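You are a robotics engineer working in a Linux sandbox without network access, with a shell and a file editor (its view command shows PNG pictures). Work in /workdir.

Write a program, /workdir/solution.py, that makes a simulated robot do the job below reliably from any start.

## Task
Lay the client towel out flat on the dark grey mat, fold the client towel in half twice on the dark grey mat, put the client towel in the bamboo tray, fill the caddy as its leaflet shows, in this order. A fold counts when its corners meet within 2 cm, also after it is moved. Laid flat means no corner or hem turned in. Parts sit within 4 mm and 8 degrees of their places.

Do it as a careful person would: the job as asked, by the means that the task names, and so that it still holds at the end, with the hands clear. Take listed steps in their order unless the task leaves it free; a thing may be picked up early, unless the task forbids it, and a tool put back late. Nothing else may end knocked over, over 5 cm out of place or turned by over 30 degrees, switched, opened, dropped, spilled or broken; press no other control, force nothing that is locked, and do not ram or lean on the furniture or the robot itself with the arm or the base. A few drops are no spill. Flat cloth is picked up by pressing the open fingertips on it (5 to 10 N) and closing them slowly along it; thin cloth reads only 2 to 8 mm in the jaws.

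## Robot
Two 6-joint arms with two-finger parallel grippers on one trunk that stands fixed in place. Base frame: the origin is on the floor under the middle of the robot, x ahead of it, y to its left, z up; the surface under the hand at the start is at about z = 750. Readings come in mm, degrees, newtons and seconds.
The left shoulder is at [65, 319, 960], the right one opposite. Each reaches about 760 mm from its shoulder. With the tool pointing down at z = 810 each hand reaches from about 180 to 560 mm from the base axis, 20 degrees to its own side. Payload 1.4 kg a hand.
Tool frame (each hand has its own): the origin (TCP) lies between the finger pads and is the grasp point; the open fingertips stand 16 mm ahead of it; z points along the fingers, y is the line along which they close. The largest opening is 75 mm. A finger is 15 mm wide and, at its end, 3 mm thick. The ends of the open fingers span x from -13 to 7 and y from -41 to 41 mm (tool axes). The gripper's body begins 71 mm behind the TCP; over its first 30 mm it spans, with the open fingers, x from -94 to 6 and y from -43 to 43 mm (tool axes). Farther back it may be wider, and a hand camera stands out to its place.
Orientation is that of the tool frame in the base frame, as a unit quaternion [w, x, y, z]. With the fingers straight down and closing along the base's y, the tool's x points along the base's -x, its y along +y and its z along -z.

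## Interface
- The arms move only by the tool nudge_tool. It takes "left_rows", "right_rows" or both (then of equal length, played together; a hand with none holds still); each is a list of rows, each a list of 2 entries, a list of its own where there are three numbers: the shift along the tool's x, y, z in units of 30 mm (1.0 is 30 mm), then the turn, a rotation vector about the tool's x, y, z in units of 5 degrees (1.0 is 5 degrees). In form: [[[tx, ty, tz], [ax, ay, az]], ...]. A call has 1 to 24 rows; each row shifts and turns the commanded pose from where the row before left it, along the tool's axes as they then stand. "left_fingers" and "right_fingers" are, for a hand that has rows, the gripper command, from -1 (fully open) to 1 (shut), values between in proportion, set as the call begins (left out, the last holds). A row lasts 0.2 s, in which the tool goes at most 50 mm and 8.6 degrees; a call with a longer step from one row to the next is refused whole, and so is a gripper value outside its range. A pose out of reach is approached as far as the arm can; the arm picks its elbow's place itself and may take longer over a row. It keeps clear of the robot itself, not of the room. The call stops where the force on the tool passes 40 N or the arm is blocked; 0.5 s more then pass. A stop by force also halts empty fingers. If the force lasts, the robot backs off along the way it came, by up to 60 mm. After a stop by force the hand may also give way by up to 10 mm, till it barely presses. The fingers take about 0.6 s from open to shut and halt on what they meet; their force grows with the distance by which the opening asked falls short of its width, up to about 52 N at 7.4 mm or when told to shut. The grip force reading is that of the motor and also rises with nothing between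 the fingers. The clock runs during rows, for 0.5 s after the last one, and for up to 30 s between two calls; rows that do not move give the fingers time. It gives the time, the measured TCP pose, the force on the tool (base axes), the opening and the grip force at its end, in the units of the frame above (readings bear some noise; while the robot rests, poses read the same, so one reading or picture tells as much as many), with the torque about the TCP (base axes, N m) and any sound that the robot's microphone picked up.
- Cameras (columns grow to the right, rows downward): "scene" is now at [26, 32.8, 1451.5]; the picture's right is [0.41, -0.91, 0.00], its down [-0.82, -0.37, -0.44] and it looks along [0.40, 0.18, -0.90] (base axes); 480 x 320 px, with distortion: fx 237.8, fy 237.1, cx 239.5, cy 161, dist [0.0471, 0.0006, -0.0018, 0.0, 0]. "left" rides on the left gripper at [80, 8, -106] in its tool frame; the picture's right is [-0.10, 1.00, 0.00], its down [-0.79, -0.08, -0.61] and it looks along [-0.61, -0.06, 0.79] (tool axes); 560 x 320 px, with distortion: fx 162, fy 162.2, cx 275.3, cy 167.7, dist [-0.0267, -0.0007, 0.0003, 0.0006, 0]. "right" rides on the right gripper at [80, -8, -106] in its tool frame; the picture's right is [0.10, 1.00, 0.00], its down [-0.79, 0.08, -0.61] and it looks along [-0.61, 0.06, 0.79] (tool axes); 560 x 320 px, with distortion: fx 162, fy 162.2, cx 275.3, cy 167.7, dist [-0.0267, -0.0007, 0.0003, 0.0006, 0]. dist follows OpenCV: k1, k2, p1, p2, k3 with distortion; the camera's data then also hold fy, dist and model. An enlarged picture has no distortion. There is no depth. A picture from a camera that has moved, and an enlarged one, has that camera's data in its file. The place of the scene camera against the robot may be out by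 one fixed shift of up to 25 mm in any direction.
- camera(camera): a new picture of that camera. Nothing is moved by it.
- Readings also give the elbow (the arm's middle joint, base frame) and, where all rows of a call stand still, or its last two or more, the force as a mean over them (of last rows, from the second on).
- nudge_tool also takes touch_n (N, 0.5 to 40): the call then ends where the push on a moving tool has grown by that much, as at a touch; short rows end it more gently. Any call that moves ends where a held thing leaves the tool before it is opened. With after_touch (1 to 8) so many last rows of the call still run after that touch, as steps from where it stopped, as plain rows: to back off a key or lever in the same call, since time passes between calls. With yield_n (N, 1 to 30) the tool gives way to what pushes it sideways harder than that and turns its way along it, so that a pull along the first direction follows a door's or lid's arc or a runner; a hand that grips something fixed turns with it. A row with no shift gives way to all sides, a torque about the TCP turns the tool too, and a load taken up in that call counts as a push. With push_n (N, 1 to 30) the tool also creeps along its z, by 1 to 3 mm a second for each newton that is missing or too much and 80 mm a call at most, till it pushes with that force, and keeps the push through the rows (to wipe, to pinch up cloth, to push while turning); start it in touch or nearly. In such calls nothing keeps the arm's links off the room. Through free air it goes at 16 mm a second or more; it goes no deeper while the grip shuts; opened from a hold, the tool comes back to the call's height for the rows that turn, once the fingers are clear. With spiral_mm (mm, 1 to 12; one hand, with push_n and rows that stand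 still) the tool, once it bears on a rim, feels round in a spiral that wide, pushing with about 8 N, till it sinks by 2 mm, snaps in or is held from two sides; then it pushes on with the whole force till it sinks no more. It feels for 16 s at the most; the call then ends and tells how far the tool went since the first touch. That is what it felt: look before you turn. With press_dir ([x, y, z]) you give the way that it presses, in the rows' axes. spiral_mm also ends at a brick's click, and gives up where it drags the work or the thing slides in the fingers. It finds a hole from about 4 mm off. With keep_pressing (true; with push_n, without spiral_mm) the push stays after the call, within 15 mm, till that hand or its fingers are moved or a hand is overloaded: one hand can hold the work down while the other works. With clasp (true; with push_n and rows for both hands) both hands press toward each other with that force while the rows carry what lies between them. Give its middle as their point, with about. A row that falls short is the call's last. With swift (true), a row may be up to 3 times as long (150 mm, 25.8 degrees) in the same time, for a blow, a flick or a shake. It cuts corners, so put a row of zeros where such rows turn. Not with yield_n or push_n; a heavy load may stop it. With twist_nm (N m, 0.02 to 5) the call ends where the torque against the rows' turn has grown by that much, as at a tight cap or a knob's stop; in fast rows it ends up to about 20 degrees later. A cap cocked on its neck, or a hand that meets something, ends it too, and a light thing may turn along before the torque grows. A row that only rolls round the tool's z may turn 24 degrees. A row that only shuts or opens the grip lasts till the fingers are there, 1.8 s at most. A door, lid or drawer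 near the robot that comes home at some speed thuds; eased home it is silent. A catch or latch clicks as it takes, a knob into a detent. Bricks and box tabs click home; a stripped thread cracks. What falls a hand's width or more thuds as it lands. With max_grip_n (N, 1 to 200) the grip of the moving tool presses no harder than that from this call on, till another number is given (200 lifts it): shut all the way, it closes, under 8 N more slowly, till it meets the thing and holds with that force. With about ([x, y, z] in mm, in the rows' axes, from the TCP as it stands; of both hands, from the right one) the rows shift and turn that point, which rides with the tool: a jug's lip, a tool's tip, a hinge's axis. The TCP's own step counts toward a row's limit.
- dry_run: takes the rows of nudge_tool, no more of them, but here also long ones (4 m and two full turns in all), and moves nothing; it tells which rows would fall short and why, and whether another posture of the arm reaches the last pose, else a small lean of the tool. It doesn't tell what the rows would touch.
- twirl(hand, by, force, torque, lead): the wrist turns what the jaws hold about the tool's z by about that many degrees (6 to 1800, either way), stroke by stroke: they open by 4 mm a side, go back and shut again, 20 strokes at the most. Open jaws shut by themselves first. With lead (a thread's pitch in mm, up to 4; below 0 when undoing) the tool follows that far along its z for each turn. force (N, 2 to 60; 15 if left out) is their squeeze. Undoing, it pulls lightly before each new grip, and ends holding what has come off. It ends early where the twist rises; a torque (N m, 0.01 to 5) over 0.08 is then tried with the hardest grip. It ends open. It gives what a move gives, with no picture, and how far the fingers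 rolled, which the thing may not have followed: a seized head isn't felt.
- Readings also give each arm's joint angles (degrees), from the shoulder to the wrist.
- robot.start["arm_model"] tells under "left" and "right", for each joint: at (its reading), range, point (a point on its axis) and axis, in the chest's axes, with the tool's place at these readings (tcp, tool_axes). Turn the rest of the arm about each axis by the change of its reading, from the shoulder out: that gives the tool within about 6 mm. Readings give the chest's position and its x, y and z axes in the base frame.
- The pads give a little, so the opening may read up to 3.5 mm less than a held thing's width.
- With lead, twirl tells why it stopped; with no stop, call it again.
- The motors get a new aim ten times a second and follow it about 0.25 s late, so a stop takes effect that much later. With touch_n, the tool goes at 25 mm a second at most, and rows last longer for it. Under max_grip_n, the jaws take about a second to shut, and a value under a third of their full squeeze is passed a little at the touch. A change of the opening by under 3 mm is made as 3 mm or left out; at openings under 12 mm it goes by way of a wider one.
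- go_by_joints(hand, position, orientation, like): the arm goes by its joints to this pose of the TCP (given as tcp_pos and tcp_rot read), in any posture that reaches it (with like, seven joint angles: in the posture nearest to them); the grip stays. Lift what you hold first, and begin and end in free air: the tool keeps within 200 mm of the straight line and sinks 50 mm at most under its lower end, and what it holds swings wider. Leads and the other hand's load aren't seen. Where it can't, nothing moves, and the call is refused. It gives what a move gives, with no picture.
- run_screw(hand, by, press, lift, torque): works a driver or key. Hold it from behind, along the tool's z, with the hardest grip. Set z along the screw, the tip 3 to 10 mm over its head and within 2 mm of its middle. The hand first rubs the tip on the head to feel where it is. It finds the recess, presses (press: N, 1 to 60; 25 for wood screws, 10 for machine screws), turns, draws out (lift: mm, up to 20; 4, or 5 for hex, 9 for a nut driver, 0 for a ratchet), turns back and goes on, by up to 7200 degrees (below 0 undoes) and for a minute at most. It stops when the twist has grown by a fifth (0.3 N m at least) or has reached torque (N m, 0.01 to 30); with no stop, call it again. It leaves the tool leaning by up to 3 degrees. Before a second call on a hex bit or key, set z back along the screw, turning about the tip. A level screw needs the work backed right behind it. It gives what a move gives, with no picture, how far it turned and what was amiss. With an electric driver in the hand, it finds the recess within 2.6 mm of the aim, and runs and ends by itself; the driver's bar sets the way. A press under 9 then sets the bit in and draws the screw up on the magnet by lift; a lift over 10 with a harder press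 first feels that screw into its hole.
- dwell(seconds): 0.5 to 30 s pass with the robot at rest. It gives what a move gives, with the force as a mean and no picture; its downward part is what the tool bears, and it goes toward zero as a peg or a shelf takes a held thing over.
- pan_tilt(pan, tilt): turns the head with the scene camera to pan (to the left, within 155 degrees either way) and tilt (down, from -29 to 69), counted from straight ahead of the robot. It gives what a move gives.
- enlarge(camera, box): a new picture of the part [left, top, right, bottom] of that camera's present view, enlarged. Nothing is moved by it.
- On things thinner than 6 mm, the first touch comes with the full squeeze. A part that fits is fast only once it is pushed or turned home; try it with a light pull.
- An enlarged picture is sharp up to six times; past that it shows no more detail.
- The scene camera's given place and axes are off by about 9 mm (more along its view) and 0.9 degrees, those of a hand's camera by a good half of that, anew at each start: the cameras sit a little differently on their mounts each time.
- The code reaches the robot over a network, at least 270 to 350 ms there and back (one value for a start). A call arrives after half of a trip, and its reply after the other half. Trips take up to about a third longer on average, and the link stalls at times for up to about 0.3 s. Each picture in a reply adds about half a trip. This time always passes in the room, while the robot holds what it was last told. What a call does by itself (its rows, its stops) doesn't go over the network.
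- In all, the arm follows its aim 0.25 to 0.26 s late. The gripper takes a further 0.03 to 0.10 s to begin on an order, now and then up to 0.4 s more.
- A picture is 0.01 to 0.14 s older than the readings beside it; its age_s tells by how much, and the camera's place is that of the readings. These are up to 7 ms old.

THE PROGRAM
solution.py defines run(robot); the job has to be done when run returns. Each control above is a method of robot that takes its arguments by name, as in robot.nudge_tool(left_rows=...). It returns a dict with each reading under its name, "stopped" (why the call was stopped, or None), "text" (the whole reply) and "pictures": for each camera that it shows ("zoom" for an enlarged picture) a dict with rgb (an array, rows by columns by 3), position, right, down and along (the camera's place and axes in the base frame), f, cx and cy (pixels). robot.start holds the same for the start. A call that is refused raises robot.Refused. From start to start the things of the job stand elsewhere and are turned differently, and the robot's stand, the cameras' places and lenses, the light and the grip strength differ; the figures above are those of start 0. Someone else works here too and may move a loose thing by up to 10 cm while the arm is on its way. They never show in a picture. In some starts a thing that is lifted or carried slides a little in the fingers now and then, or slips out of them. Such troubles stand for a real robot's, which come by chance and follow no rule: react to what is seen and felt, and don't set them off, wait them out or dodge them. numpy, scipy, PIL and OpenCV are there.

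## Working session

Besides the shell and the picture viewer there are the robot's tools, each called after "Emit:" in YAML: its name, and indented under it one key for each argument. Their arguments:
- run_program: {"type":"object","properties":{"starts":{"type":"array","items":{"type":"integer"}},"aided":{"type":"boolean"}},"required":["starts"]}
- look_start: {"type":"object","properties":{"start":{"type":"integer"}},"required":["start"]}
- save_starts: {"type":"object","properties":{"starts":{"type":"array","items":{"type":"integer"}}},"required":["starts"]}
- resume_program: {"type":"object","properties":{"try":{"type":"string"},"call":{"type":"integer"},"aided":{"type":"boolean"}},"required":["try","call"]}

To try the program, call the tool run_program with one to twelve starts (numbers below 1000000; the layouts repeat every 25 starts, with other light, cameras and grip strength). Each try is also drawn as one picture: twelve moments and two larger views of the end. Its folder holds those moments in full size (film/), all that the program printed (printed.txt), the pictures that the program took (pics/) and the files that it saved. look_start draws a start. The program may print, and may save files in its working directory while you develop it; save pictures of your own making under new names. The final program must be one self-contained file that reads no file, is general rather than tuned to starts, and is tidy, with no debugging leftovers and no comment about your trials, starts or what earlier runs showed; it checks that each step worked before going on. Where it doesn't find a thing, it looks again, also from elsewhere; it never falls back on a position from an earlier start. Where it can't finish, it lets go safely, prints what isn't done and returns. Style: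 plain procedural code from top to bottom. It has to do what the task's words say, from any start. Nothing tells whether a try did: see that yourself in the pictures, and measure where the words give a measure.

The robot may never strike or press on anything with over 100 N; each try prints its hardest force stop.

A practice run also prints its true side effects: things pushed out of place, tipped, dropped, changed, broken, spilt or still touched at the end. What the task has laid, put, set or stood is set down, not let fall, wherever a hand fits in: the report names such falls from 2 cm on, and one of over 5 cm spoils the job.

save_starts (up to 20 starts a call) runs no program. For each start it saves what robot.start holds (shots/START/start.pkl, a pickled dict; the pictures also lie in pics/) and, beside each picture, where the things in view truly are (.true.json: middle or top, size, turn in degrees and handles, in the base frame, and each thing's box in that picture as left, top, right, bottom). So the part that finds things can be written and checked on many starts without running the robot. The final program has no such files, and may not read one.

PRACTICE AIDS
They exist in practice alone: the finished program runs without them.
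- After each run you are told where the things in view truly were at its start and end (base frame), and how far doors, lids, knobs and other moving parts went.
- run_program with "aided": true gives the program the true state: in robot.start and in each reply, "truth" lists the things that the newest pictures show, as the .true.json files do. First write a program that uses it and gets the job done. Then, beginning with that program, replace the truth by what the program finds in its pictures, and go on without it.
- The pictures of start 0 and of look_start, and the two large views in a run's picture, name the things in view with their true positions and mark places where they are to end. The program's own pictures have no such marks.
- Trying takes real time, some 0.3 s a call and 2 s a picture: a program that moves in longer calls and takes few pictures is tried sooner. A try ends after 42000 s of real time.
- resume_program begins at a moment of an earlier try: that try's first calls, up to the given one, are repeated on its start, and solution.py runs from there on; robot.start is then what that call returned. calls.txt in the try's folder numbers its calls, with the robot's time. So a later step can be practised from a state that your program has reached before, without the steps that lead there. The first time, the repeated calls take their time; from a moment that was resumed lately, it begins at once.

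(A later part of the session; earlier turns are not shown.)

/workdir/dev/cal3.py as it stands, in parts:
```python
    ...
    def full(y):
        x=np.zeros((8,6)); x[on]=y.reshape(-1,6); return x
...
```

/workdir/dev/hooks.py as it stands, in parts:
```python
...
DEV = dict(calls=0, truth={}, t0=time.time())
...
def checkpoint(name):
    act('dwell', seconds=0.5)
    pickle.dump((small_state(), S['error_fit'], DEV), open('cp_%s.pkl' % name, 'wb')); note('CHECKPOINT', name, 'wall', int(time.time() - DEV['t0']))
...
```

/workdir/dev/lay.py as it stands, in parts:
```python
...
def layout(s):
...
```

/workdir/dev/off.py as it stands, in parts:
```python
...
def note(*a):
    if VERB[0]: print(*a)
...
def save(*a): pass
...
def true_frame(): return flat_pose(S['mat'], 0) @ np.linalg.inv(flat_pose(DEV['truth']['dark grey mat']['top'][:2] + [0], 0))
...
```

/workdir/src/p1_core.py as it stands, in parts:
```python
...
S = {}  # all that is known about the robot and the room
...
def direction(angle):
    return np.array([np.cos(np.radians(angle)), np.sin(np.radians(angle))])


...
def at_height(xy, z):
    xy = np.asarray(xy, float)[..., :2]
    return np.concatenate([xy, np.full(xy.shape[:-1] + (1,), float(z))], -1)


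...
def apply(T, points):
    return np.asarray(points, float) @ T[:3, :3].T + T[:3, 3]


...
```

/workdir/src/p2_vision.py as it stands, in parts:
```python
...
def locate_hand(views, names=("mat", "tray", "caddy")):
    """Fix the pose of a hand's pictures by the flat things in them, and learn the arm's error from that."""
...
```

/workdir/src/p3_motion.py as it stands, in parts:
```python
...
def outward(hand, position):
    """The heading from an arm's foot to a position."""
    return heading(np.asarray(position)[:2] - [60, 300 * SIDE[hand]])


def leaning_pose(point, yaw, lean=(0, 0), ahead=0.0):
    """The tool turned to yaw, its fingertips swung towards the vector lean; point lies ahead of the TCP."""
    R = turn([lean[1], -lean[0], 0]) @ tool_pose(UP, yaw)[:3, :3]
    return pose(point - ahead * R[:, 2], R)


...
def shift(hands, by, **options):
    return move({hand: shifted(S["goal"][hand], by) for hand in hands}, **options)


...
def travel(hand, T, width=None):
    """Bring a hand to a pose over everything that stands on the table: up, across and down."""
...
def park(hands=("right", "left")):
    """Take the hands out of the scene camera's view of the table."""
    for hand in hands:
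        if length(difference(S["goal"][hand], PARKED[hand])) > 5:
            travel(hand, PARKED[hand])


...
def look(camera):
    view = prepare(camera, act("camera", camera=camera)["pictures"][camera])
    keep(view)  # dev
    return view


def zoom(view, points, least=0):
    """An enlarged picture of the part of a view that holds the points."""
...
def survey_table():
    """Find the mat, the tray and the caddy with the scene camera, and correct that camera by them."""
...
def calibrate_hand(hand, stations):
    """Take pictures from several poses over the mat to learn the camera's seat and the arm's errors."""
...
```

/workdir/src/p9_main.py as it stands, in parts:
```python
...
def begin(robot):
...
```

```bash
cd /workdir && cat src/p5_towel.py src/p9_main.py dev/hooks.py dev/x4.py dev/build.sh dev/lg.sh dev/grid.py dev/m.sh dev/sv.py dev/off.py dev/lay.py
```

```text
# ---------------------------------------------------------------- the towel

TOWEL_SIZE = np.array([280.0, 400.0])


def towel_outline(view, z):
    """The towel's outline at a height, anticlockwise, with a point every mm."""
    origin = np.array([120, -400])
    ground = at_height(np.stack(np.meshgrid(np.arange(600), np.arange(1050), indexing="ij"), -1) + origin, z)
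    mask = has_colour(sample(view["image"], project(view, ground)), "towel").astype(np.uint8)
    mask = biggest_patch(cv2.morphologyEx(mask, cv2.MORPH_OPEN, np.ones((3, 3), np.uint8)))
    if mask.sum() < 5000:
        raise Failed("the towel is not in sight")
    rough = max(cv2.findContours(mask.astype(np.uint8), cv2.RETR_EXTERNAL, cv2.CHAIN_APPROX_NONE)[0], key=len)
    rough = gaussian_filter1d(rough[:, 0, ::-1] + origin + 0.0, 1.5, axis=0, mode="wrap")
    rough = rough if cv2.contourArea(rough.astype(np.float32), True) > 0 else rough[::-1]
    way = np.r_[0, np.cumsum(length(np.diff(rough, axis=0)))]
    return np.stack([np.interp(np.arange(way[-1]), way, values) for values in rough.T], 1)


def find_tips(outline):
    """The outline's pointed places, each with its angle and the heading from there into the cloth."""
    before, after = (heading((np.roll(outline, shift_by, 0) - outline).T) for shift_by in (35, -35))
    angles = (before - after) % 360
    return [{"at": outline[k], "angle": angles[k], "inward": after[k] + angles[k] / 2}
            for k in np.flatnonzero((angles < 135) & (angles == minimum_filter1d(angles, 61, mode="wrap")))]


def see_towel(tag="", z=TABLE_Z + 4):
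    view = look("scene")
    view = zoom(view, at_height(towel_outline(view, z)[::10, None] + 30 * SQUARE, z))
    outline = towel_outline(view, z)
    towel = {"view": view, "outline": outline, "tips": find_tips(outline),
             "share": cv2.contourArea(outline.astype(np.float32)) / TOWEL_SIZE.prod()}
    tw(tag); note("SEEN", towel["share"], [(t["at"].round().astype(int).tolist(), int(t["angle"])) for t in towel["tips"]]); save(tag, view, true_corners() if DEV["truth"] else None)  # dev
    return towel


def hem_share(view, a, b):
    """Along how much of the way from a to b a hem shows, on the table or on top of other cloth."""
    across = direction(heading(b - a) + 90)
    strip = np.linspace(a, b, int(length(b - a) / 2))[:, None] + np.arange(-32, 33)[:, None] * across
    colours = np.nan_to_num(sample(view["image"], project(view, at_height(strip, TABLE_Z + 6))))
    shade = np.log(colours[..., 1] + 0.05) + has_colour(colours, "towel")
    edge = np.minimum(abs(np.gradient(gaussian_filter1d(shade, 1.5, axis=0), axis=1)) / 0.025, 1)
    total = np.where(abs(np.arange(-32, 33)) < 10, 0.0, -99)
    for row in edge:
        total = row + np.maximum(total, maximum_filter1d(total, 3) - 0.2)
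    return total[23:42].max() / len(edge)


def free_hems(towel):
    """Pairs of tips (right, left) with a hem lying free between them, the longest and surest first."""
    found = []
    for a, b in combinations(sorted(towel["tips"], key=lambda tip: length(tip["at"] - [60, -300])), 2):
        share = length(a["at"] - b["at"]) / TOWEL_SIZE[1]
        if 0.45 < share < 1.05:
            oddness = sorted(max(tip["angle"] - 103, 80 - tip["angle"], 0) for tip in (a, b))
            found.append((2 * hem_share(towel["view"], a["at"], b["at"]) + min(share, 0.95) - oddness[0] / 60 - oddness[1] / 300, a, b))
    return sorted(found, key=lambda hem: -hem[0])


def cloth_pose(hand, tip, yaw, width, turns=(0, 180), freedom=60):
    """A free pose in reach with the fingertips at tip, as upright and as near to one of the wished yaws as can be."""
    points, boxes = gripper_points(width), obstacles()
    options = [(abs(extra) + 1.5 * abs(pitch) + 0.1 * abs(wrap(yaw + flip - outward(hand, tip))), yaw + flip + extra, pitch)
               for flip in turns for extra in range(-freedom, freedom + 1, 10) for pitch in range(-20, 46, 5)]
    for _, angle, pitch in sorted(options):
        T = leaning_pose(tip, angle, pitch * direction(angle), 16)
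        if in_reach(hand, shifted(T, -10 * UP)) and in_reach(hand, shifted(T, 60 * UP)) and clearance(apply(T, points), boxes) > 5:
            return T
    raise Failed("the %s hand has no room at the towel" % hand)


def pinch(hand, T, width):
    """Press the open fingertips on the cloth and close them along it."""
    travel(hand, shifted(T, 90 * UP), width=75)
    shift([hand], 0, hold=1)
    locate_hand([look(hand)])
    move({hand: shifted(T, 22 * UP)}, width=width, hold=1)
    settle([hand], 2)
    move({hand: shifted(T, -12 * UP)}, step=4, touch_n=6)
    shift([hand], 0, hold=3, push_n=7, keep_pressing=True)
    shift([hand], 0, hold=7, width=0, push_n=7)
    note("pinch", hand, T[:3, 3], yaw_and_lean(hand, T), "shut", difference(T, hand_pose(hand))[:3], "w", opening(hand))  # dev
    return opening(hand) > 1


def aloft(hand, xy, height, yaw, lean=(0, 0)):
    """A pose in reach with the fingertips at a height over the table."""
    return eased(hand, leaning_pose(at_height(xy, TABLE_Z + height), yaw, lean, 16))


def let_go(hands, width=30):
    shift(hands, 0, hold=2, width=width)
    shift(hands, 50 * UP, step=15)


def slide_tray(place):
    """Take the tray by its right rim and slide it to a place."""
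    def grip(at, z):
        return leaning_pose(apply(flat_pose(at, z), [0, 3 - TRAY_SIZE[1] / 2, 0]), at[2], ahead=16)

    travel("right", shifted(grip(S["tray"], TABLE_Z), 110 * UP), width=75)
    shift(["right"], 0, hold=1)
    locate_hand([look("right")])
    move({"right": grip(S["tray"], TABLE_Z + 30)}, width=32, hold=1)
    settle(["right"], 2)
    move({"right": grip(S["tray"], TABLE_Z - 6)}, step=4, touch_n=6)
    z = apply(hand_pose("right"), [0, 0, 16])[2] + 3
    move({"right": grip(S["tray"], z)}, width=0, hold=4)
    note("tray", z, opening("right"))  # dev
    move({"right": grip(place, z)}, step=10, hold=1)
    settle(["right"], 3)
    let_go(["right"])
    S["tray"] = np.array(place)

# ---------------------------------------------------------------- the job

def begin(robot):
    S.clear()
    S.update(robot=robot, reply=robot.start, white={}, scene_fix=np.eye(4), error_fit={})
    for key in ("sightings", "given_mount", "mount", "aim", "goal", "trim", "adrift"):
        S[key] = {}
    for hand in SIDE:
        S["aim"][hand] = S["goal"][hand] = read_pose(hand)
        S["mount"][hand] = S["given_mount"][hand] = np.linalg.inv(read_pose(hand)) @ given_pose(robot.start["pictures"][hand])
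        S["sightings"][hand], S["trim"][hand], S["adrift"][hand] = [], np.zeros(6), True


def get_bearings():
    survey_table()
    y = S["mat"][1]
    calibrate_hand("left", [(300, y + 50, 920, 0, 0), (380, y + 300, 930, 35, 0), (480, y, 900, 0, 15),
                            (380, y + 80, 900, -70, 0), (380, y - 80, 900, 60, 0)])
    park()
    calibrate_hand("right", [(300, -20, 920, 20, 0), (280, 110, 900, 20, 10), (330, 130, 900, 90, 25)])
    park()

# ================================================================ dev hooks
import pickle, time, os, traceback
np.set_printoptions(precision=1, suppress=True, linewidth=200, legacy='1.25')
DEV = dict(calls=0, truth={}, t0=time.time())
def note(*a):
    a = [round(float(x), 2) if isinstance(x, (float, np.floating)) else x for x in a]
    with open('log.txt', 'a') as f: print('%d|%.0fs' % (DEV['calls'], S['reply']['time']), *a, file=f)
def record(control, arguments, reply):
    DEV['calls'] += 1
    for t in reply.get('truth') or []: DEV['truth'][t['name']] = t
    extra = [l for l in reply['text'].split('\n') if l and not l.startswith(('time', 'left', 'right', 'chest', 'head', 'stopped', 'scene', 'zoom', 'picture'))]
    if control not in ('camera', 'enlarge') and extra: note('TEXT', control, str(extra)[:300])
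    if reply.get('stopped') and 'as much as was asked' not in reply['stopped']: note('STOP', reply['stopped'][:200])
def keep(view):
    os.makedirs('v', exist_ok=True)
    view['id'] = DEV['calls']
    pickle.dump(dict(view={k: v for k, v in view.items() if k not in ('image', 'bare')}, truth=DEV['truth'], S=small_state()), open('v/%d.pkl' % DEV['calls'], 'wb'))
def small_state():
    s = {k: v for k, v in S.items() if k not in ('robot', 'error_fit')}
    s['reply'] = {k: v for k, v in S['reply'].items() if k != 'pictures'}
    return s
def checkpoint(name):
    act('dwell', seconds=0.5)
    pickle.dump((small_state(), S['error_fit'], DEV), open('cp_%s.pkl' % name, 'wb')); note('CHECKPOINT', name, 'wall', int(time.time() - DEV['t0']))
def restore(robot, name):
    import glob
    best = None
    for f in glob.glob('/workdir/runs/*/cp_%s.pkl' % name):
        s, fit, d = pickle.load(open(f, 'rb'))
        e = sum(np.abs(np.subtract(s['reply'][k], robot.start[k])).sum() for k in ('left_tcp_pos', 'right_tcp_pos', 'time'))
        if best is None or e < best[0]: best = e, s, fit, d, f
    S.update(best[1], robot=robot, error_fit=best[2], reply=robot.start); DEV.update(best[3], t0=time.time()); note('restored', best[4], best[0])
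def true_frame():
    return flat_pose(S['mat'], 0) @ np.linalg.inv(flat_pose(DEV['truth']['dark grey mat']['top'][:2] + [0], 0))
def true_corners():
    return apply(true_frame(), DEV['truth']['client towel']['own_corners'])
def tw(tag):
    if 'client towel' in DEV['truth']:
        C = true_corners()
        note('TOWEL', tag, C.round().astype(int).tolist(), 'open', DEV['truth']['client towel']['lies_open'], 'top', DEV['truth']['client towel']['top_z'], 'sides', length((C - np.roll(C, -1, 0))[:, :2]).round())
def save(tag, view, pts=None):
    m = np.ascontiguousarray(view['rgb'][..., ::-1])
    if pts is not None:
        for k, u in enumerate(project(view, at_height(np.reshape(pts, (-1, np.shape(pts)[-1])), 753) if np.shape(pts)[-1] == 2 else np.reshape(pts, (-1, 3)))):
            cv2.circle(m, (int(u[0]), int(u[1])), 2, (0, 0, 255))
    cv2.imwrite('s_%03d_%s.png' % (DEV['calls'], tag), m)

def clear_tray():
    S['tray_home'] = S['tray'].copy()
    over = box_around('tray', 0)[:, 1].max() - (S['mat'][1] - 235 - 15)
    if over > 0:
        slide_tray(S['tray'] - [0, over, 0]); park()
        v = look('scene'); want = S['tray']; S['tray'], sc = search_flat(v, 'tray', range(-90, 90, 3), 3, 6)
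        z = zoom(v, box_around('tray', 25)); t0 = S['tray']
        S['tray'] = t0 + fit_edges([z], lambda c: (z['pose'], {'tray': t0 + c}), np.diag([10, 10, 3]) ** 2, (12, 9, 6, 4, 3))[0]
        note('tray', want, S['tray']); map_regions(v)


def take_tip(hand, tip, turns=(0, 180)):
    T = cloth_pose(hand, at_height(tip['at'] + 20 * direction(tip['inward']), TABLE_Z), tip['inward'], 70, turns, 90)
    if not pinch(hand, T, 70): raise Failed('missed')
    return T

def by_diagonal(towel):
    y0 = S['mat'][1] - 235; o = towel['outline']; mid = o.mean(0)
    T = take_tip('left', max(towel['tips'], key=lambda t: length(t['at'] - mid) + 0.5 * (t['at'] @ [1, .3]) - t['angle']))
    yaw = yaw_and_lean('left', T)[0]
    C = np.array([340, y0 + 70]); w = direction(60)
    move({'left': [eased('left', shifted(T, 60 * UP)), aloft('left', mid + [60, 0], 300, yaw), aloft('left', mid + [60, 0], 510, 0)]}, step=25)
    move({'left': aloft('left', C - 70 * w, 510, 30)}, step=15, hold=5)
    move({'left': [aloft('left', C - 70 * w, 460, 30), aloft('left', C + 150 * w, 300, 60), aloft('left', C + 320 * w, 220, 60)]}, step=20, hold=2)
    towel = see_towel('tail')
    T = take_tip('right', min(towel['tips'], key=lambda t: t['at'] @ w))
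    yr = y0 - 15; span = 455; p = T[:2, 3]
    move({'right': shifted(T, 60 * UP)}, step=20)
    move({'right': [aloft('right', p, 200, 60), aloft('right', [420, yr + 40], 300, 80), aloft('right', [600, yr], 300, 90)],
          'left': [aloft('left', C + 330 * w, 280, 60), aloft('left', [480, yr + span - 20], 300, 80), aloft('left', [540, yr + span], 300, 90)]}, step=18, hold=5)
    look('scene'); tw('diag')
    move({h: [aloft(h, [x + 60 * (h == 'right'), y + span * (h == 'left')], z, 90) for x, y, z in ((540, yr, 230), (420, yr, 140), (300, yr, 50), (250, yr - 15 * SIDE[h] + 10, 10))] for h in SIDE}, step=18)
    let_go(list(SIDE))

def by_hem(a, b):
    y0 = S['mat'][1] - 235
    grips = {h: take_tip(h, t) for h, t in (('right', a), ('left', b))}
    L = length(a['at'] - b['at']); long = L > 320
    tips = {h: apply(hand_pose(h), [0, 0, 16])[:2] for h in SIDE}
    now = length(tips['left'] - tips['right']); span = 376 if L > 365 else now + 5
    d = 280 if long else 400; xe = 235 if long else 220; x0 = min(xe + d + 80, 650)
    was = heading(tips['left'] - tips['right']); m0 = (tips['left'] + tips['right']) / 2; m1 = np.array([x0, y0 + 22 + span / 2])
    note('hem', L, now, span, was)
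    move({h: eased(h, shifted(grips[h], 60 * UP)) for h in SIDE}, step=20)
    path = {h: [] for h in SIDE}
    for s, z, sp in ((0, 200, now), (0, d + 40, span), (.33, d + 50, span), (.67, d + 50, span), (1, d + 30, span)):
        for h in SIDE:
            ang = was + s * wrap(90 - was); yaw = yaw_and_lean(h, grips[h])[0]
            path[h].append(aloft(h, m0 + s * (m1 - m0) + SIDE[h] * sp / 2 * direction(ang), z, yaw + s * (90 - yaw)))
    move(path, step=20, hold=5)
    v = look('scene'); tw('sheet'); save('sheet', zoom(v, [[x0, y0 - 30, 800 + d], [x0, y0 + span + 60, 800 + d], [x0, y0 + 200, 750]])); note('F', S['reply']['left_ft_force'], S['reply']['right_ft_force'])
    move({h: [aloft(h, [x, m1[1] + SIDE[h] * span / 2], z, 90, (0, 20 * (h == 'left'))) for x, z in ((x0 - 20, d - 55), (xe + d - 40, d - 70), (xe + 70, 40), (xe + 20, 15), (xe, 8))] for h in SIDE}, step=20)
    let_go(list(SIDE), 45)

def unfold():
    last = None
    for k in range(5):
        park(); towel = see_towel('state'); checkpoint('u%d' % k)
        if towel['share'] > .96 or k == 4: return
        hems = free_hems(towel); note('hems', [(round(s, 2), a['at'].round(), b['at'].round()) for s, a, b in hems[:3]])
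        if towel['share'] > .35 and hems and hems[0][0] > 2.0: by_hem(*hems[0][1:])
        else: by_diagonal(towel)

def run(robot):
    begin(robot)
    try:
        get_bearings(); clear_tray(); unfold()
    except Exception:
        note(traceback.format_exc()[-400:])
#!/bin/bash
# usage: dev/build.sh experiment.py
cd /workdir; cat src/p*.py dev/hooks.py "$@" > solution.py; python3 -m py_compile solution.py
#!/bin/bash
# usage: lg.sh RUN [grep-pattern to keep]
cd /workdir; for d in $(ls -d runs/$(printf %03d $1)_* | sort -V); do echo == $d; grep -v "locate \|mount \|survey \| scene \|s area\|^    \|^$" $d/log.txt | grep -- "${2:-.}" | cut -c1-${3:-220}; done
import sys,glob,cv2,numpy as np,os
run=int(sys.argv[1]); sc=float(sys.argv[2]); tags=sys.argv[3].split(','); skip=int(sys.argv[4]) if len(sys.argv)>4 else 0
if os.path.exists('my/a.png'): os.remove('my/a.png')
R=[]
for d in sorted(glob.glob('runs/%03d_*'%run),key=lambda d:int(d.split('start')[1])):
    if len(sys.argv)>5 and d.split('start')[1] not in sys.argv[5].split(','): continue
    F=sorted((f for f in glob.glob(d+'/s_*.png') if os.path.basename(f).split('_',2)[2][:-4] in tags),key=lambda f:int(os.path.basename(f).split('_')[1]))[skip:]; row=[]
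    for f in F:
        m=cv2.resize(cv2.imread(f),(int(480*sc),int(320*sc)),interpolation=cv2.INTER_AREA); cv2.putText(m,d.split('start')[1]+' '+os.path.basename(f)[2:-4],(2,11),0,.4,(0,0,255)); row.append(m)
    if row: R.append(row)
n=max(map(len,R)); Z=R[0][0]*0; R=[np.hstack(r+[Z]*(n-len(r))) for r in R]
k=max(1,1900//R[0].shape[1]); k=min(k,len(R)); R+=[R[0]*0]*(-len(R)%k)
cv2.imwrite('my/a.png',np.vstack([np.hstack(R[i:i+k]) for i in range(0,len(R),k)]))
#!/bin/bash
# usage: m.sh cols scale files...
cd /workdir; c=$1; s=$2; shift; shift; python3 dev/mont.py my/a.png $c "$@" && python3 -c "
import cv2; m=cv2.imread('my/a.png'); cv2.imwrite('my/a.png',cv2.resize(m,None,fx=$s,fy=$s,interpolation=cv2.INTER_AREA))"
exec(open('/workdir/dev/off.py').read())
IM=[]
for a in sys.argv[2:]:
    if '_' in a: r=a; continue
    m=bgr(pickle.load(open(rdir(r)+'/v/%s.pkl'%a,'rb'))['view']); cv2.putText(m,r+' '+a,(3,12),0,.45,(0,0,255)); IM.append(m)
sheet(IM,int(sys.argv[1]))
import pickle,glob,sys,os,time
for f in sorted(glob.glob('/workdir/src/p*.py')): exec(compile(open(f).read(),f,'exec'))
np.set_printoptions(precision=1, suppress=True, linewidth=200)
VERB=[True]
def note(*a):
    if VERB[0]: print(*a)
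def init_off(start):
    S.clear(); S.update(reply=start,sightings={h:[] for h in SIDE},error_fit={},white={},scene_fix=np.eye(4))
    S['given_mount']={h:np.linalg.inv(read_pose(h))@given_pose(start['pictures'][h]) for h in SIDE}; S['mount']=dict(S['given_mount'])
def show(view,names=('mat','caddy','tray'),pts=None,txt=''):
    m=np.ascontiguousarray(view['rgb'][...,::-1])
    for n in names:
        P,N,z=RIMS[n]
        for u in project(view,apply(flat_pose(S[n],z),P)):
            if abs(u).max()<2000 and 0<=u[0]<m.shape[1]-1 and 0<=u[1]<m.shape[0]-1: m[int(u[1]+.5),int(u[0]+.5)]=(0,0,255)
        for u in find_edges(view,view['pose'],n,S[n],8)[1]: m[int(u[1]+.5),int(u[0]+.5)]=(0,255,0)
    if pts is not None:
        for u in pts: cv2.circle(m,(int(u[0]),int(u[1])),3,(255,0,255))
    cv2.putText(m,txt,(3,12),0,.45,(0,0,255))
    return m
def sheet(ims,cols=3,out='/workdir/my/a.png'):
    h=max(i.shape[0] for i in ims); w=max(i.shape[1] for i in ims)
    M=np.zeros(((len(ims)+cols-1)//cols*h,cols*w,3),np.uint8)
    for k,i in enumerate(ims):
        r,c=divmod(k,cols); M[r*h:r*h+i.shape[0],c*w:c*w+i.shape[1]]=i if i.ndim==3 else i[...,None]
    cv2.imwrite(out,M)
def classes(view):
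    m=np.zeros(view['rgb'].shape,np.uint8)
    for n,c in dict(mat=(120,60,60),table=(200,200,200),caddy=(255,0,255),tray=(0,160,255),towel=(160,200,0)).items(): m[has_colour(view['image'],n)]=c
    return m
if os.path.exists('/workdir/my/a.png'): os.remove('/workdir/my/a.png')
DEV=dict(truth={},calls=0)
np.set_printoptions(legacy='1.25')
def record(*a): pass
def keep(*a): pass
def save(*a): pass
def tw(*a): pass
def rdir(r):
    a,b=r.split('_'); return '/workdir/runs/%03d_start%s'%(int(a),b)
def load(r,i,state=True):
    d=pickle.load(open(rdir(r)+'/v/%d.pkl'%int(i),'rb'))
    if state:
        S.clear(); S.update(d['S'],error_fit={})
        for h in SIDE:
            if S['sightings'][h]:
                seen=S['sightings'][h]
                K=np.block([[wa@error_covariance(a,b)@wb.T for b,wb,_ in seen] for a,wa,_ in seen])
                S['error_fit'][h]=np.linalg.inv(K+np.eye(len(K))),np.concatenate([v for _,_,v in seen])
    S['reply']=d['S']['reply']; DEV['truth']=d['truth']
    return prepare(d['view']['camera'],d['view'])
def ids(r): return sorted(int(os.path.basename(f)[:-4]) for f in glob.glob(rdir(r)+'/v/*.pkl'))
def bgr(v): return np.ascontiguousarray(v['rgb'][...,::-1])
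def true_frame(): return flat_pose(S['mat'], 0) @ np.linalg.inv(flat_pose(DEV['truth']['dark grey mat']['top'][:2] + [0], 0))
def true_corners(): return apply(true_frame(), DEV['truth']['client towel']['own_corners'])
import json,glob,numpy as np
def layout(s):
    T={}
    for f in sorted(glob.glob(f'/workdir/shots/{s}/**/*.true.json',recursive=True)):
        d=json.load(open(f)); d=d if isinstance(d,list) else d.get('things',d)
        for t in d:
            if t['name']=='bamboo tray' and 'centre' not in t: continue
            T[t['name']]=t
    return T
```

```bash
cd /workdir && cat dev/mont.py && ls shots/0 shots/0/* && python3 - <<'E'
import sys; sys.path.insert(0,'dev')
from lay import *
import json
T=layout(0)
for k,v in T.items(): print(k, json.dumps(v)[:420])
E
nproc; free -g
```

```text
import sys,cv2,numpy as np,glob
import os
if os.path.exists(sys.argv[1]): os.remove(sys.argv[1])
out=sys.argv[1]; cols=int(sys.argv[2]); fs=sys.argv[3:]
ims=[cv2.imread(f) for f in fs]
h=max(i.shape[0] for i in ims); w=max(i.shape[1] for i in ims)
rows=(len(ims)+cols-1)//cols
M=np.zeros((rows*h,cols*w,3),np.uint8)
for k,(i,f) in enumerate(zip(ims,fs)):
    r,c=divmod(k,cols); M[r*h:r*h+i.shape[0],c*w:c*w+i.shape[1]]=i
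    cv2.putText(M,f.replace('runs/','').replace('/pics','').replace('.png','')[-28:],(c*w+3,r*h+12),0,0.42,(0,0,255),1)
cv2.imwrite(out,M)
shots/0/start.pkl

shots/0:
pics
start.pkl

shots/0/pics:
000_left.json
000_left.png
000_left.true.json
000_right.json
000_right.png
000_right.true.json
000_scene.json
000_scene.png
000_scene.true.json
client towel {"name": "client towel", "centre": [377.0, 177.0, 774.0], "corners": [[293.0, 114.0, 753.0], [479.0, 155.0, 798.0], [509.0, 234.0, 753.0], [274.0, 222.0, 760.0]], "top_z": 840.0, "own_corners": [[275.0, 150.0, 753.0], [400.0, 201.0, 753.0], [509.0, 234.0, 753.0], [272.0, 138.0, 753.0]], "lies_open": 0.22, "box": [216, 112, 265, 179]}
dark grey mat {"name": "dark grey mat", "top": [380.0, 250.0, 750.0], "size": [470.0, 390.0], "yaw": -90.0}
manicure caddy {"name": "manicure caddy", "centre": [445.0, 593.0, 770.0], "size": [184.0, 98.0, 24.0], "yaw": -92.0, "tilt": 0, "foot_top_z": [758.0, 782.0], "box": [116, 69, 176, 110]}
base coat bottle {"name": "base coat bottle", "centre": [262.0, 658.0, 797.0], "size": [29.0, 29.0, 78.0], "yaw": 111.0, "tilt": 0, "foot_top_z": [758.0, 836.0], "box": [85, 105, 106, 125]}
cherry polish bottle {"name": "cherry polish bottle", "centre": [396.0, 388.0, 789.0], "size": [29.0, 29.0, 78.0], "yaw": 161.0, "tilt": 0, "foot_top_z": [750.0, 828.0], "box": [184, 105, 195, 124]}
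top coat bottle {"name": "top coat bottle", "centre": [210.0, 575.0, 797.0], "size": [29.0, 29.0, 78.0], "yaw": -2.0, "tilt": 0, "foot_top_z": [758.0, 836.0], "box": [96, 127, 116, 146]}
nail prep bottle {"name": "nail prep bottle", "centre": [337.0, 662.0, 797.0], "size": [29.0, 29.0, 78.0], "yaw": -92.0, "tilt": 0, "foot_top_z": [758.0, 836.0], "box": [99, 88, 118, 109]}
small oil bottle {"name": "small oil bottle", "centre": [247.0, 441.0, 764.0], "size": [29.0, 29.0, 78.0], "yaw": 179.0, "tilt": 90, "foot_top_z": [747.0, 782.0], "box": [139, 139, 164, 155]}
hand cream tube {"name": "hand cream tube", "centre": [203.0, 621.0, 800.0], "size": [29.0, 29.0, 85.0], "yaw": 87.0, "tilt": 0, "foot_top_z": [758.0, 843.0], "box": [78, 121, 102, 143]}
nail dusting brush {"name": "nail dusting brush", "centre": [205.0, 758.0, 765.0], "size": [31.0, 31.0, 76.0], "yaw": -3.0, "tilt": 89, "foot_top_z": [747.0, 783.0], "box": [64, 119, 76, 130]}
bamboo tray {"name": "bamboo tray", "centre": [395.0, -98.0, 760.0], "size": [220.0, 270.0, 20.0], "yaw": -110.0, "tilt": 0, "foot_top_z": [750.0, 770.0], "box": [273, 126, 385, 231]}
caddy board {"name": "caddy board", "centre": [345.0, 596.0, 754.0], "size": [200.0, 320.0, 8.0], "yaw": -92.0, "tilt": 0, "foot_top_z": [750.0, 758.0], "box": [76, 86, 181, 158]}
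2
               total        used        free      shared  buff/cache   available
Mem:               3           0           3           0           0           3
Swap:              0           0           0
```

View /workdir/start0/pics/000_scene.png

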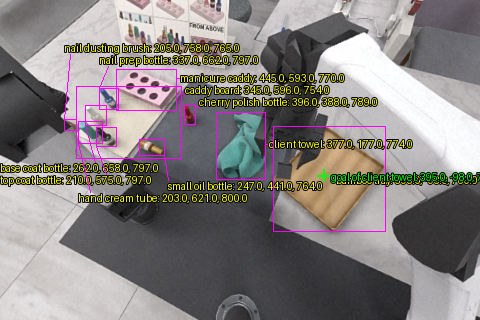

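```bash
cd /workdir && cat > dev/plan_all.py <<'E'
import sys; sys.path.insert(0,'dev')
from lay import *
import cv2
COL={'base coat bottle':(255,255,255),'cherry polish bottle':(0,0,255),'top coat bottle':(0,0,0),'nail prep bottle':(255,80,0),'small oil bottle':(0,160,255),'hand cream tube':(160,200,0),'nail dusting brush':(200,0,160)}
IM=[]
sc=0.42
def P(p): return (int((880-p[1])*sc),int((760-p[0])*sc))
for s in range(25):
    T=layout(s); m=np.full((int(640*sc),int(900*sc),3),190,np.uint8)
    for n,c in (('dark grey mat',(110,110,110)),('caddy board',(150,190,210)),('manicure caddy',(200,170,240)),('bamboo tray',(60,140,200))):
        if n not in T: continue
        t=T[n]; ctr=np.array(t.get('centre',t.get('top'))[:2]); a=np.radians(t['yaw']); u=np.array([np.cos(a),np.sin(a)]); v=np.array([-u[1],u[0]])
        cv2.fillPoly(m,[np.array([P(ctr+i*u*t['size'][0]/2+j*v*t['size'][1]/2) for i,j in((1,1),(1,-1),(-1,-1),(-1,1))])],c)
    for n,t in T.items():
        if n in COL:
            ctr=np.array(t['centre'][:2]); cv2.circle(m,P(ctr),int(15*sc),COL[n],-1)
            if t['tilt']>10: cv2.circle(m,P(ctr),int(40*sc),COL[n],1)
        elif 'leaf' in n: cv2.circle(m,P(t.get('centre',t.get('top'))),5,(0,255,0),-1)
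    cv2.circle(m,P((60,300)),int(490*sc),(0,100,0)); cv2.rectangle(m,P((168,420)),P((0,-420)),(50,50,50),-1)
    cv2.putText(m,'%d n=%d'%(s,sum(n in T for n in COL)),(3,14),0,.5,(0,0,255)); IM.append(m)
cv2.imwrite('my/a.png',np.vstack([np.hstack(IM[i:i+5]) for i in range(0,25,5)]))
E
python3 dev/plan_all.py; ls runs | tr '\n' ' '; du -sh runs
```

```text
002_start1 004_start0 004_start1 005_start5 006_start22 006_start47 006_start72 007_start14 007_start22 008_start14 009_start10 009_start13 009_start17 009_start19 009_start8 009_start9 010_start1 010_start14 010_start19 010_start9 011_start15 011_start19 011_start7 011_start9 012_start9 013_start15 013_start19 013_start7 014_start11 014_start12 014_start19 014_start20 014_start22 014_start7 1.1G	runs
```

View /workdir/my/a.png

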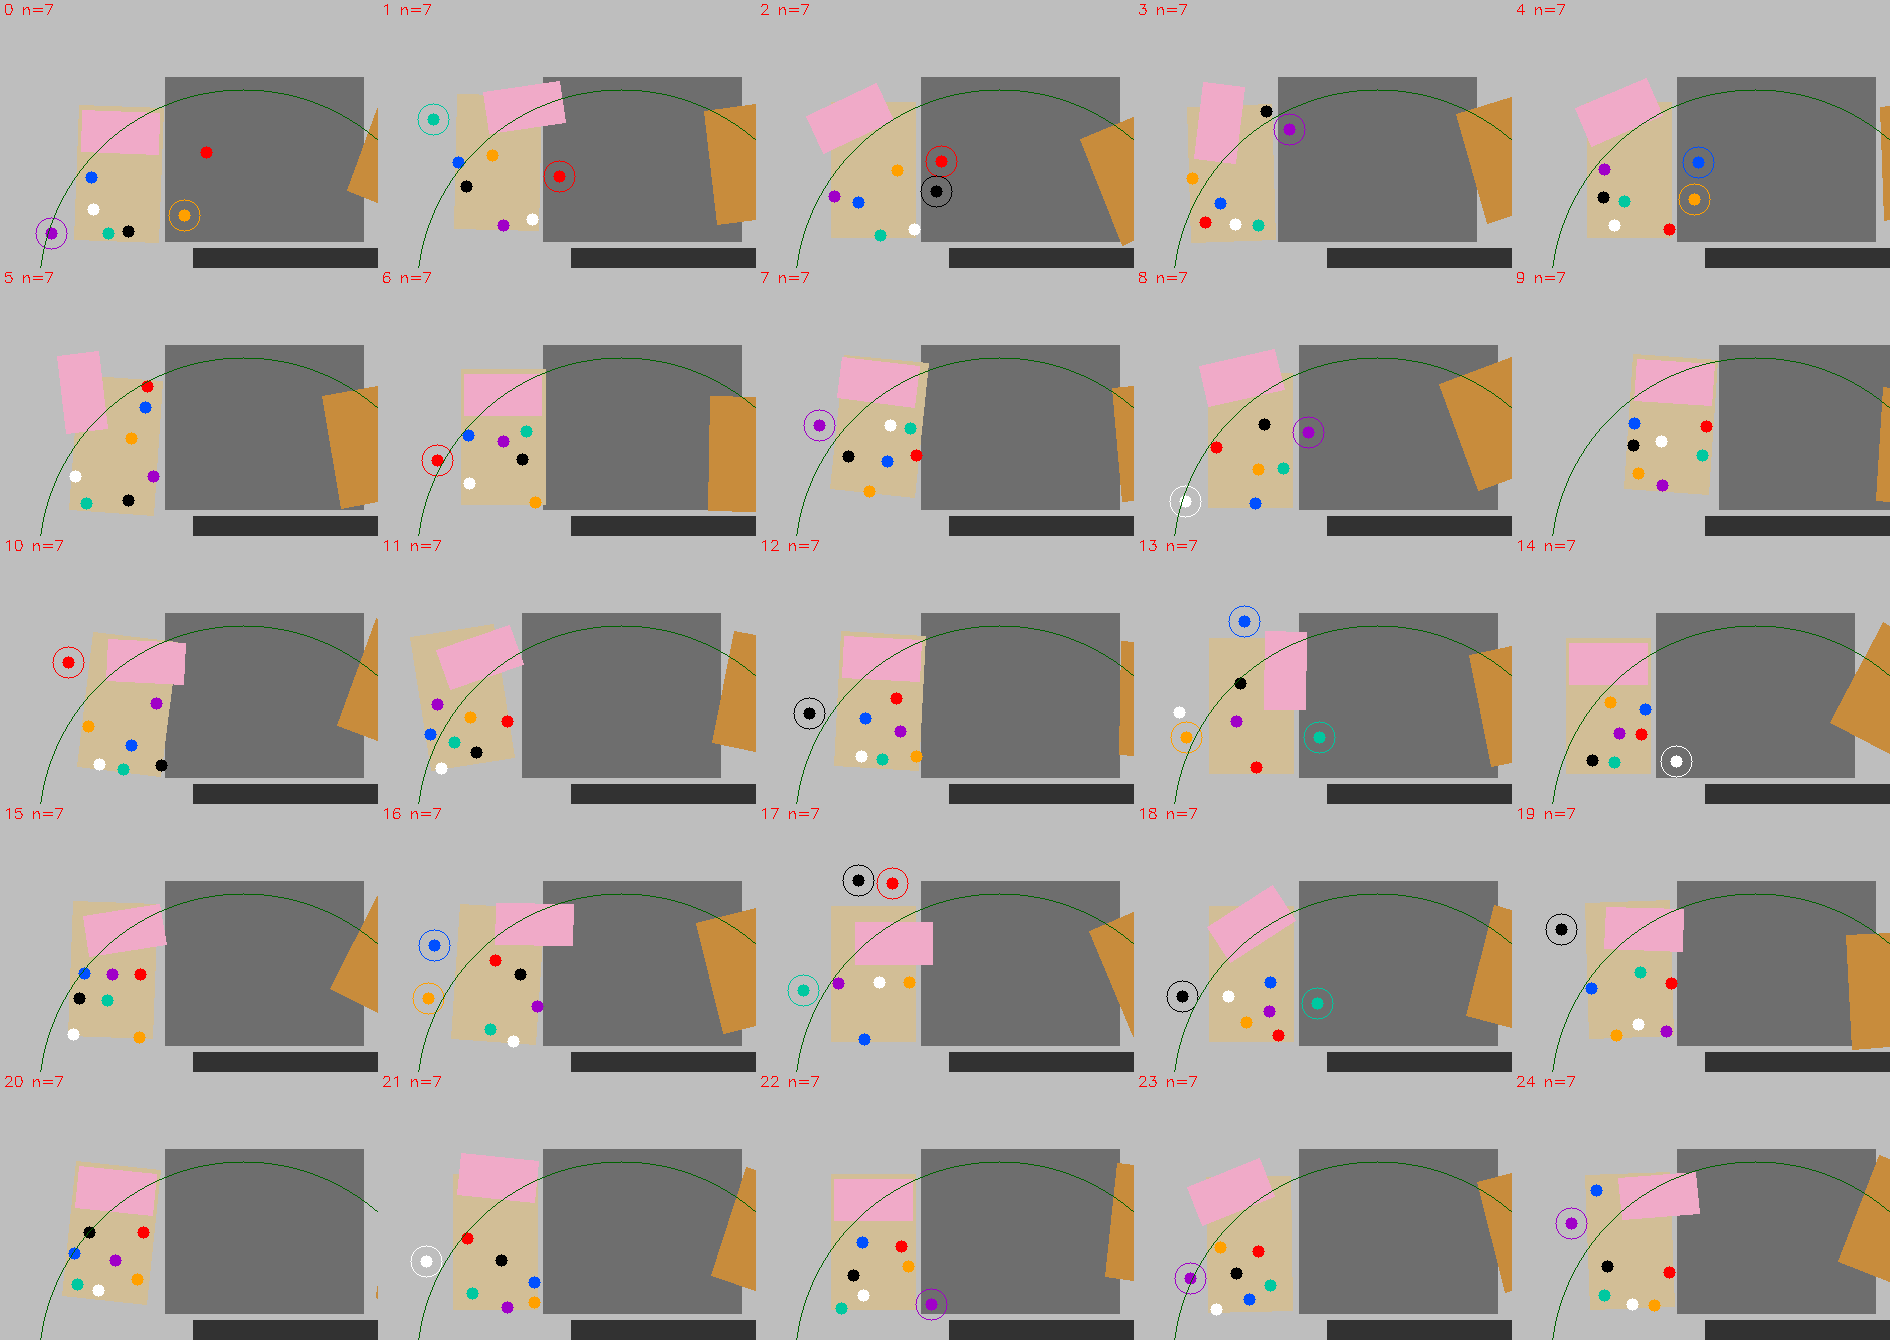

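```bash
cd /workdir && cat > dev/d1.py <<'E'

def run(robot):
    begin(robot)
    try:
        survey_table()
        y = S["mat"][1]
        calibrate_hand("left", [(300, y + 50, 920, 0, 0), (380, y + 300, 930, 35, 0), (480, y, 900, 0, 15),
                                (380, y + 80, 900, -70, 0), (380, y - 80, 900, 60, 0)])
        park()
        v = look('scene')
        for x0, x1 in ((170, 420), (370, 630)):
            for y0, y1 in ((y + 120, y + 380), (y + 330, y + 590)):
                save('area', zoom(v, [[a, b, c] for a in (x0, x1) for b in (y0, y1) for c in (750, 840)]))
        save('all', zoom(v, [[a, b, c] for a in (170, 630) for b in (y + 120, y + 590) for c in (750, 840)]))
        checkpoint('cal')
        names = [n for n in DEV['truth'] if n.split()[-1] in ('bottle', 'tube', 'brush')]
        for n in names:
            c = apply(true_frame(), DEV['truth'][n]['centre'])
            out = outward('left', c)
            travel('left', leaning_pose(at_height(c, 885), out, 20 * direction(out)), width=75)
            shift(['left'], 0, hold=1)
            v = look('left'); locate_hand([v]); save('h', v)
            save('hz', zoom(v, c + np.array([[a, b, d] for a in (-40, 40) for b in (-40, 40) for d in (-45, 45)])))
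            note('PART', n, DEV['calls'])
    except Exception:
        note(traceback.format_exc()[-400:])
E
dev/build.sh dev/d1.py
```

```text
(no output)
```

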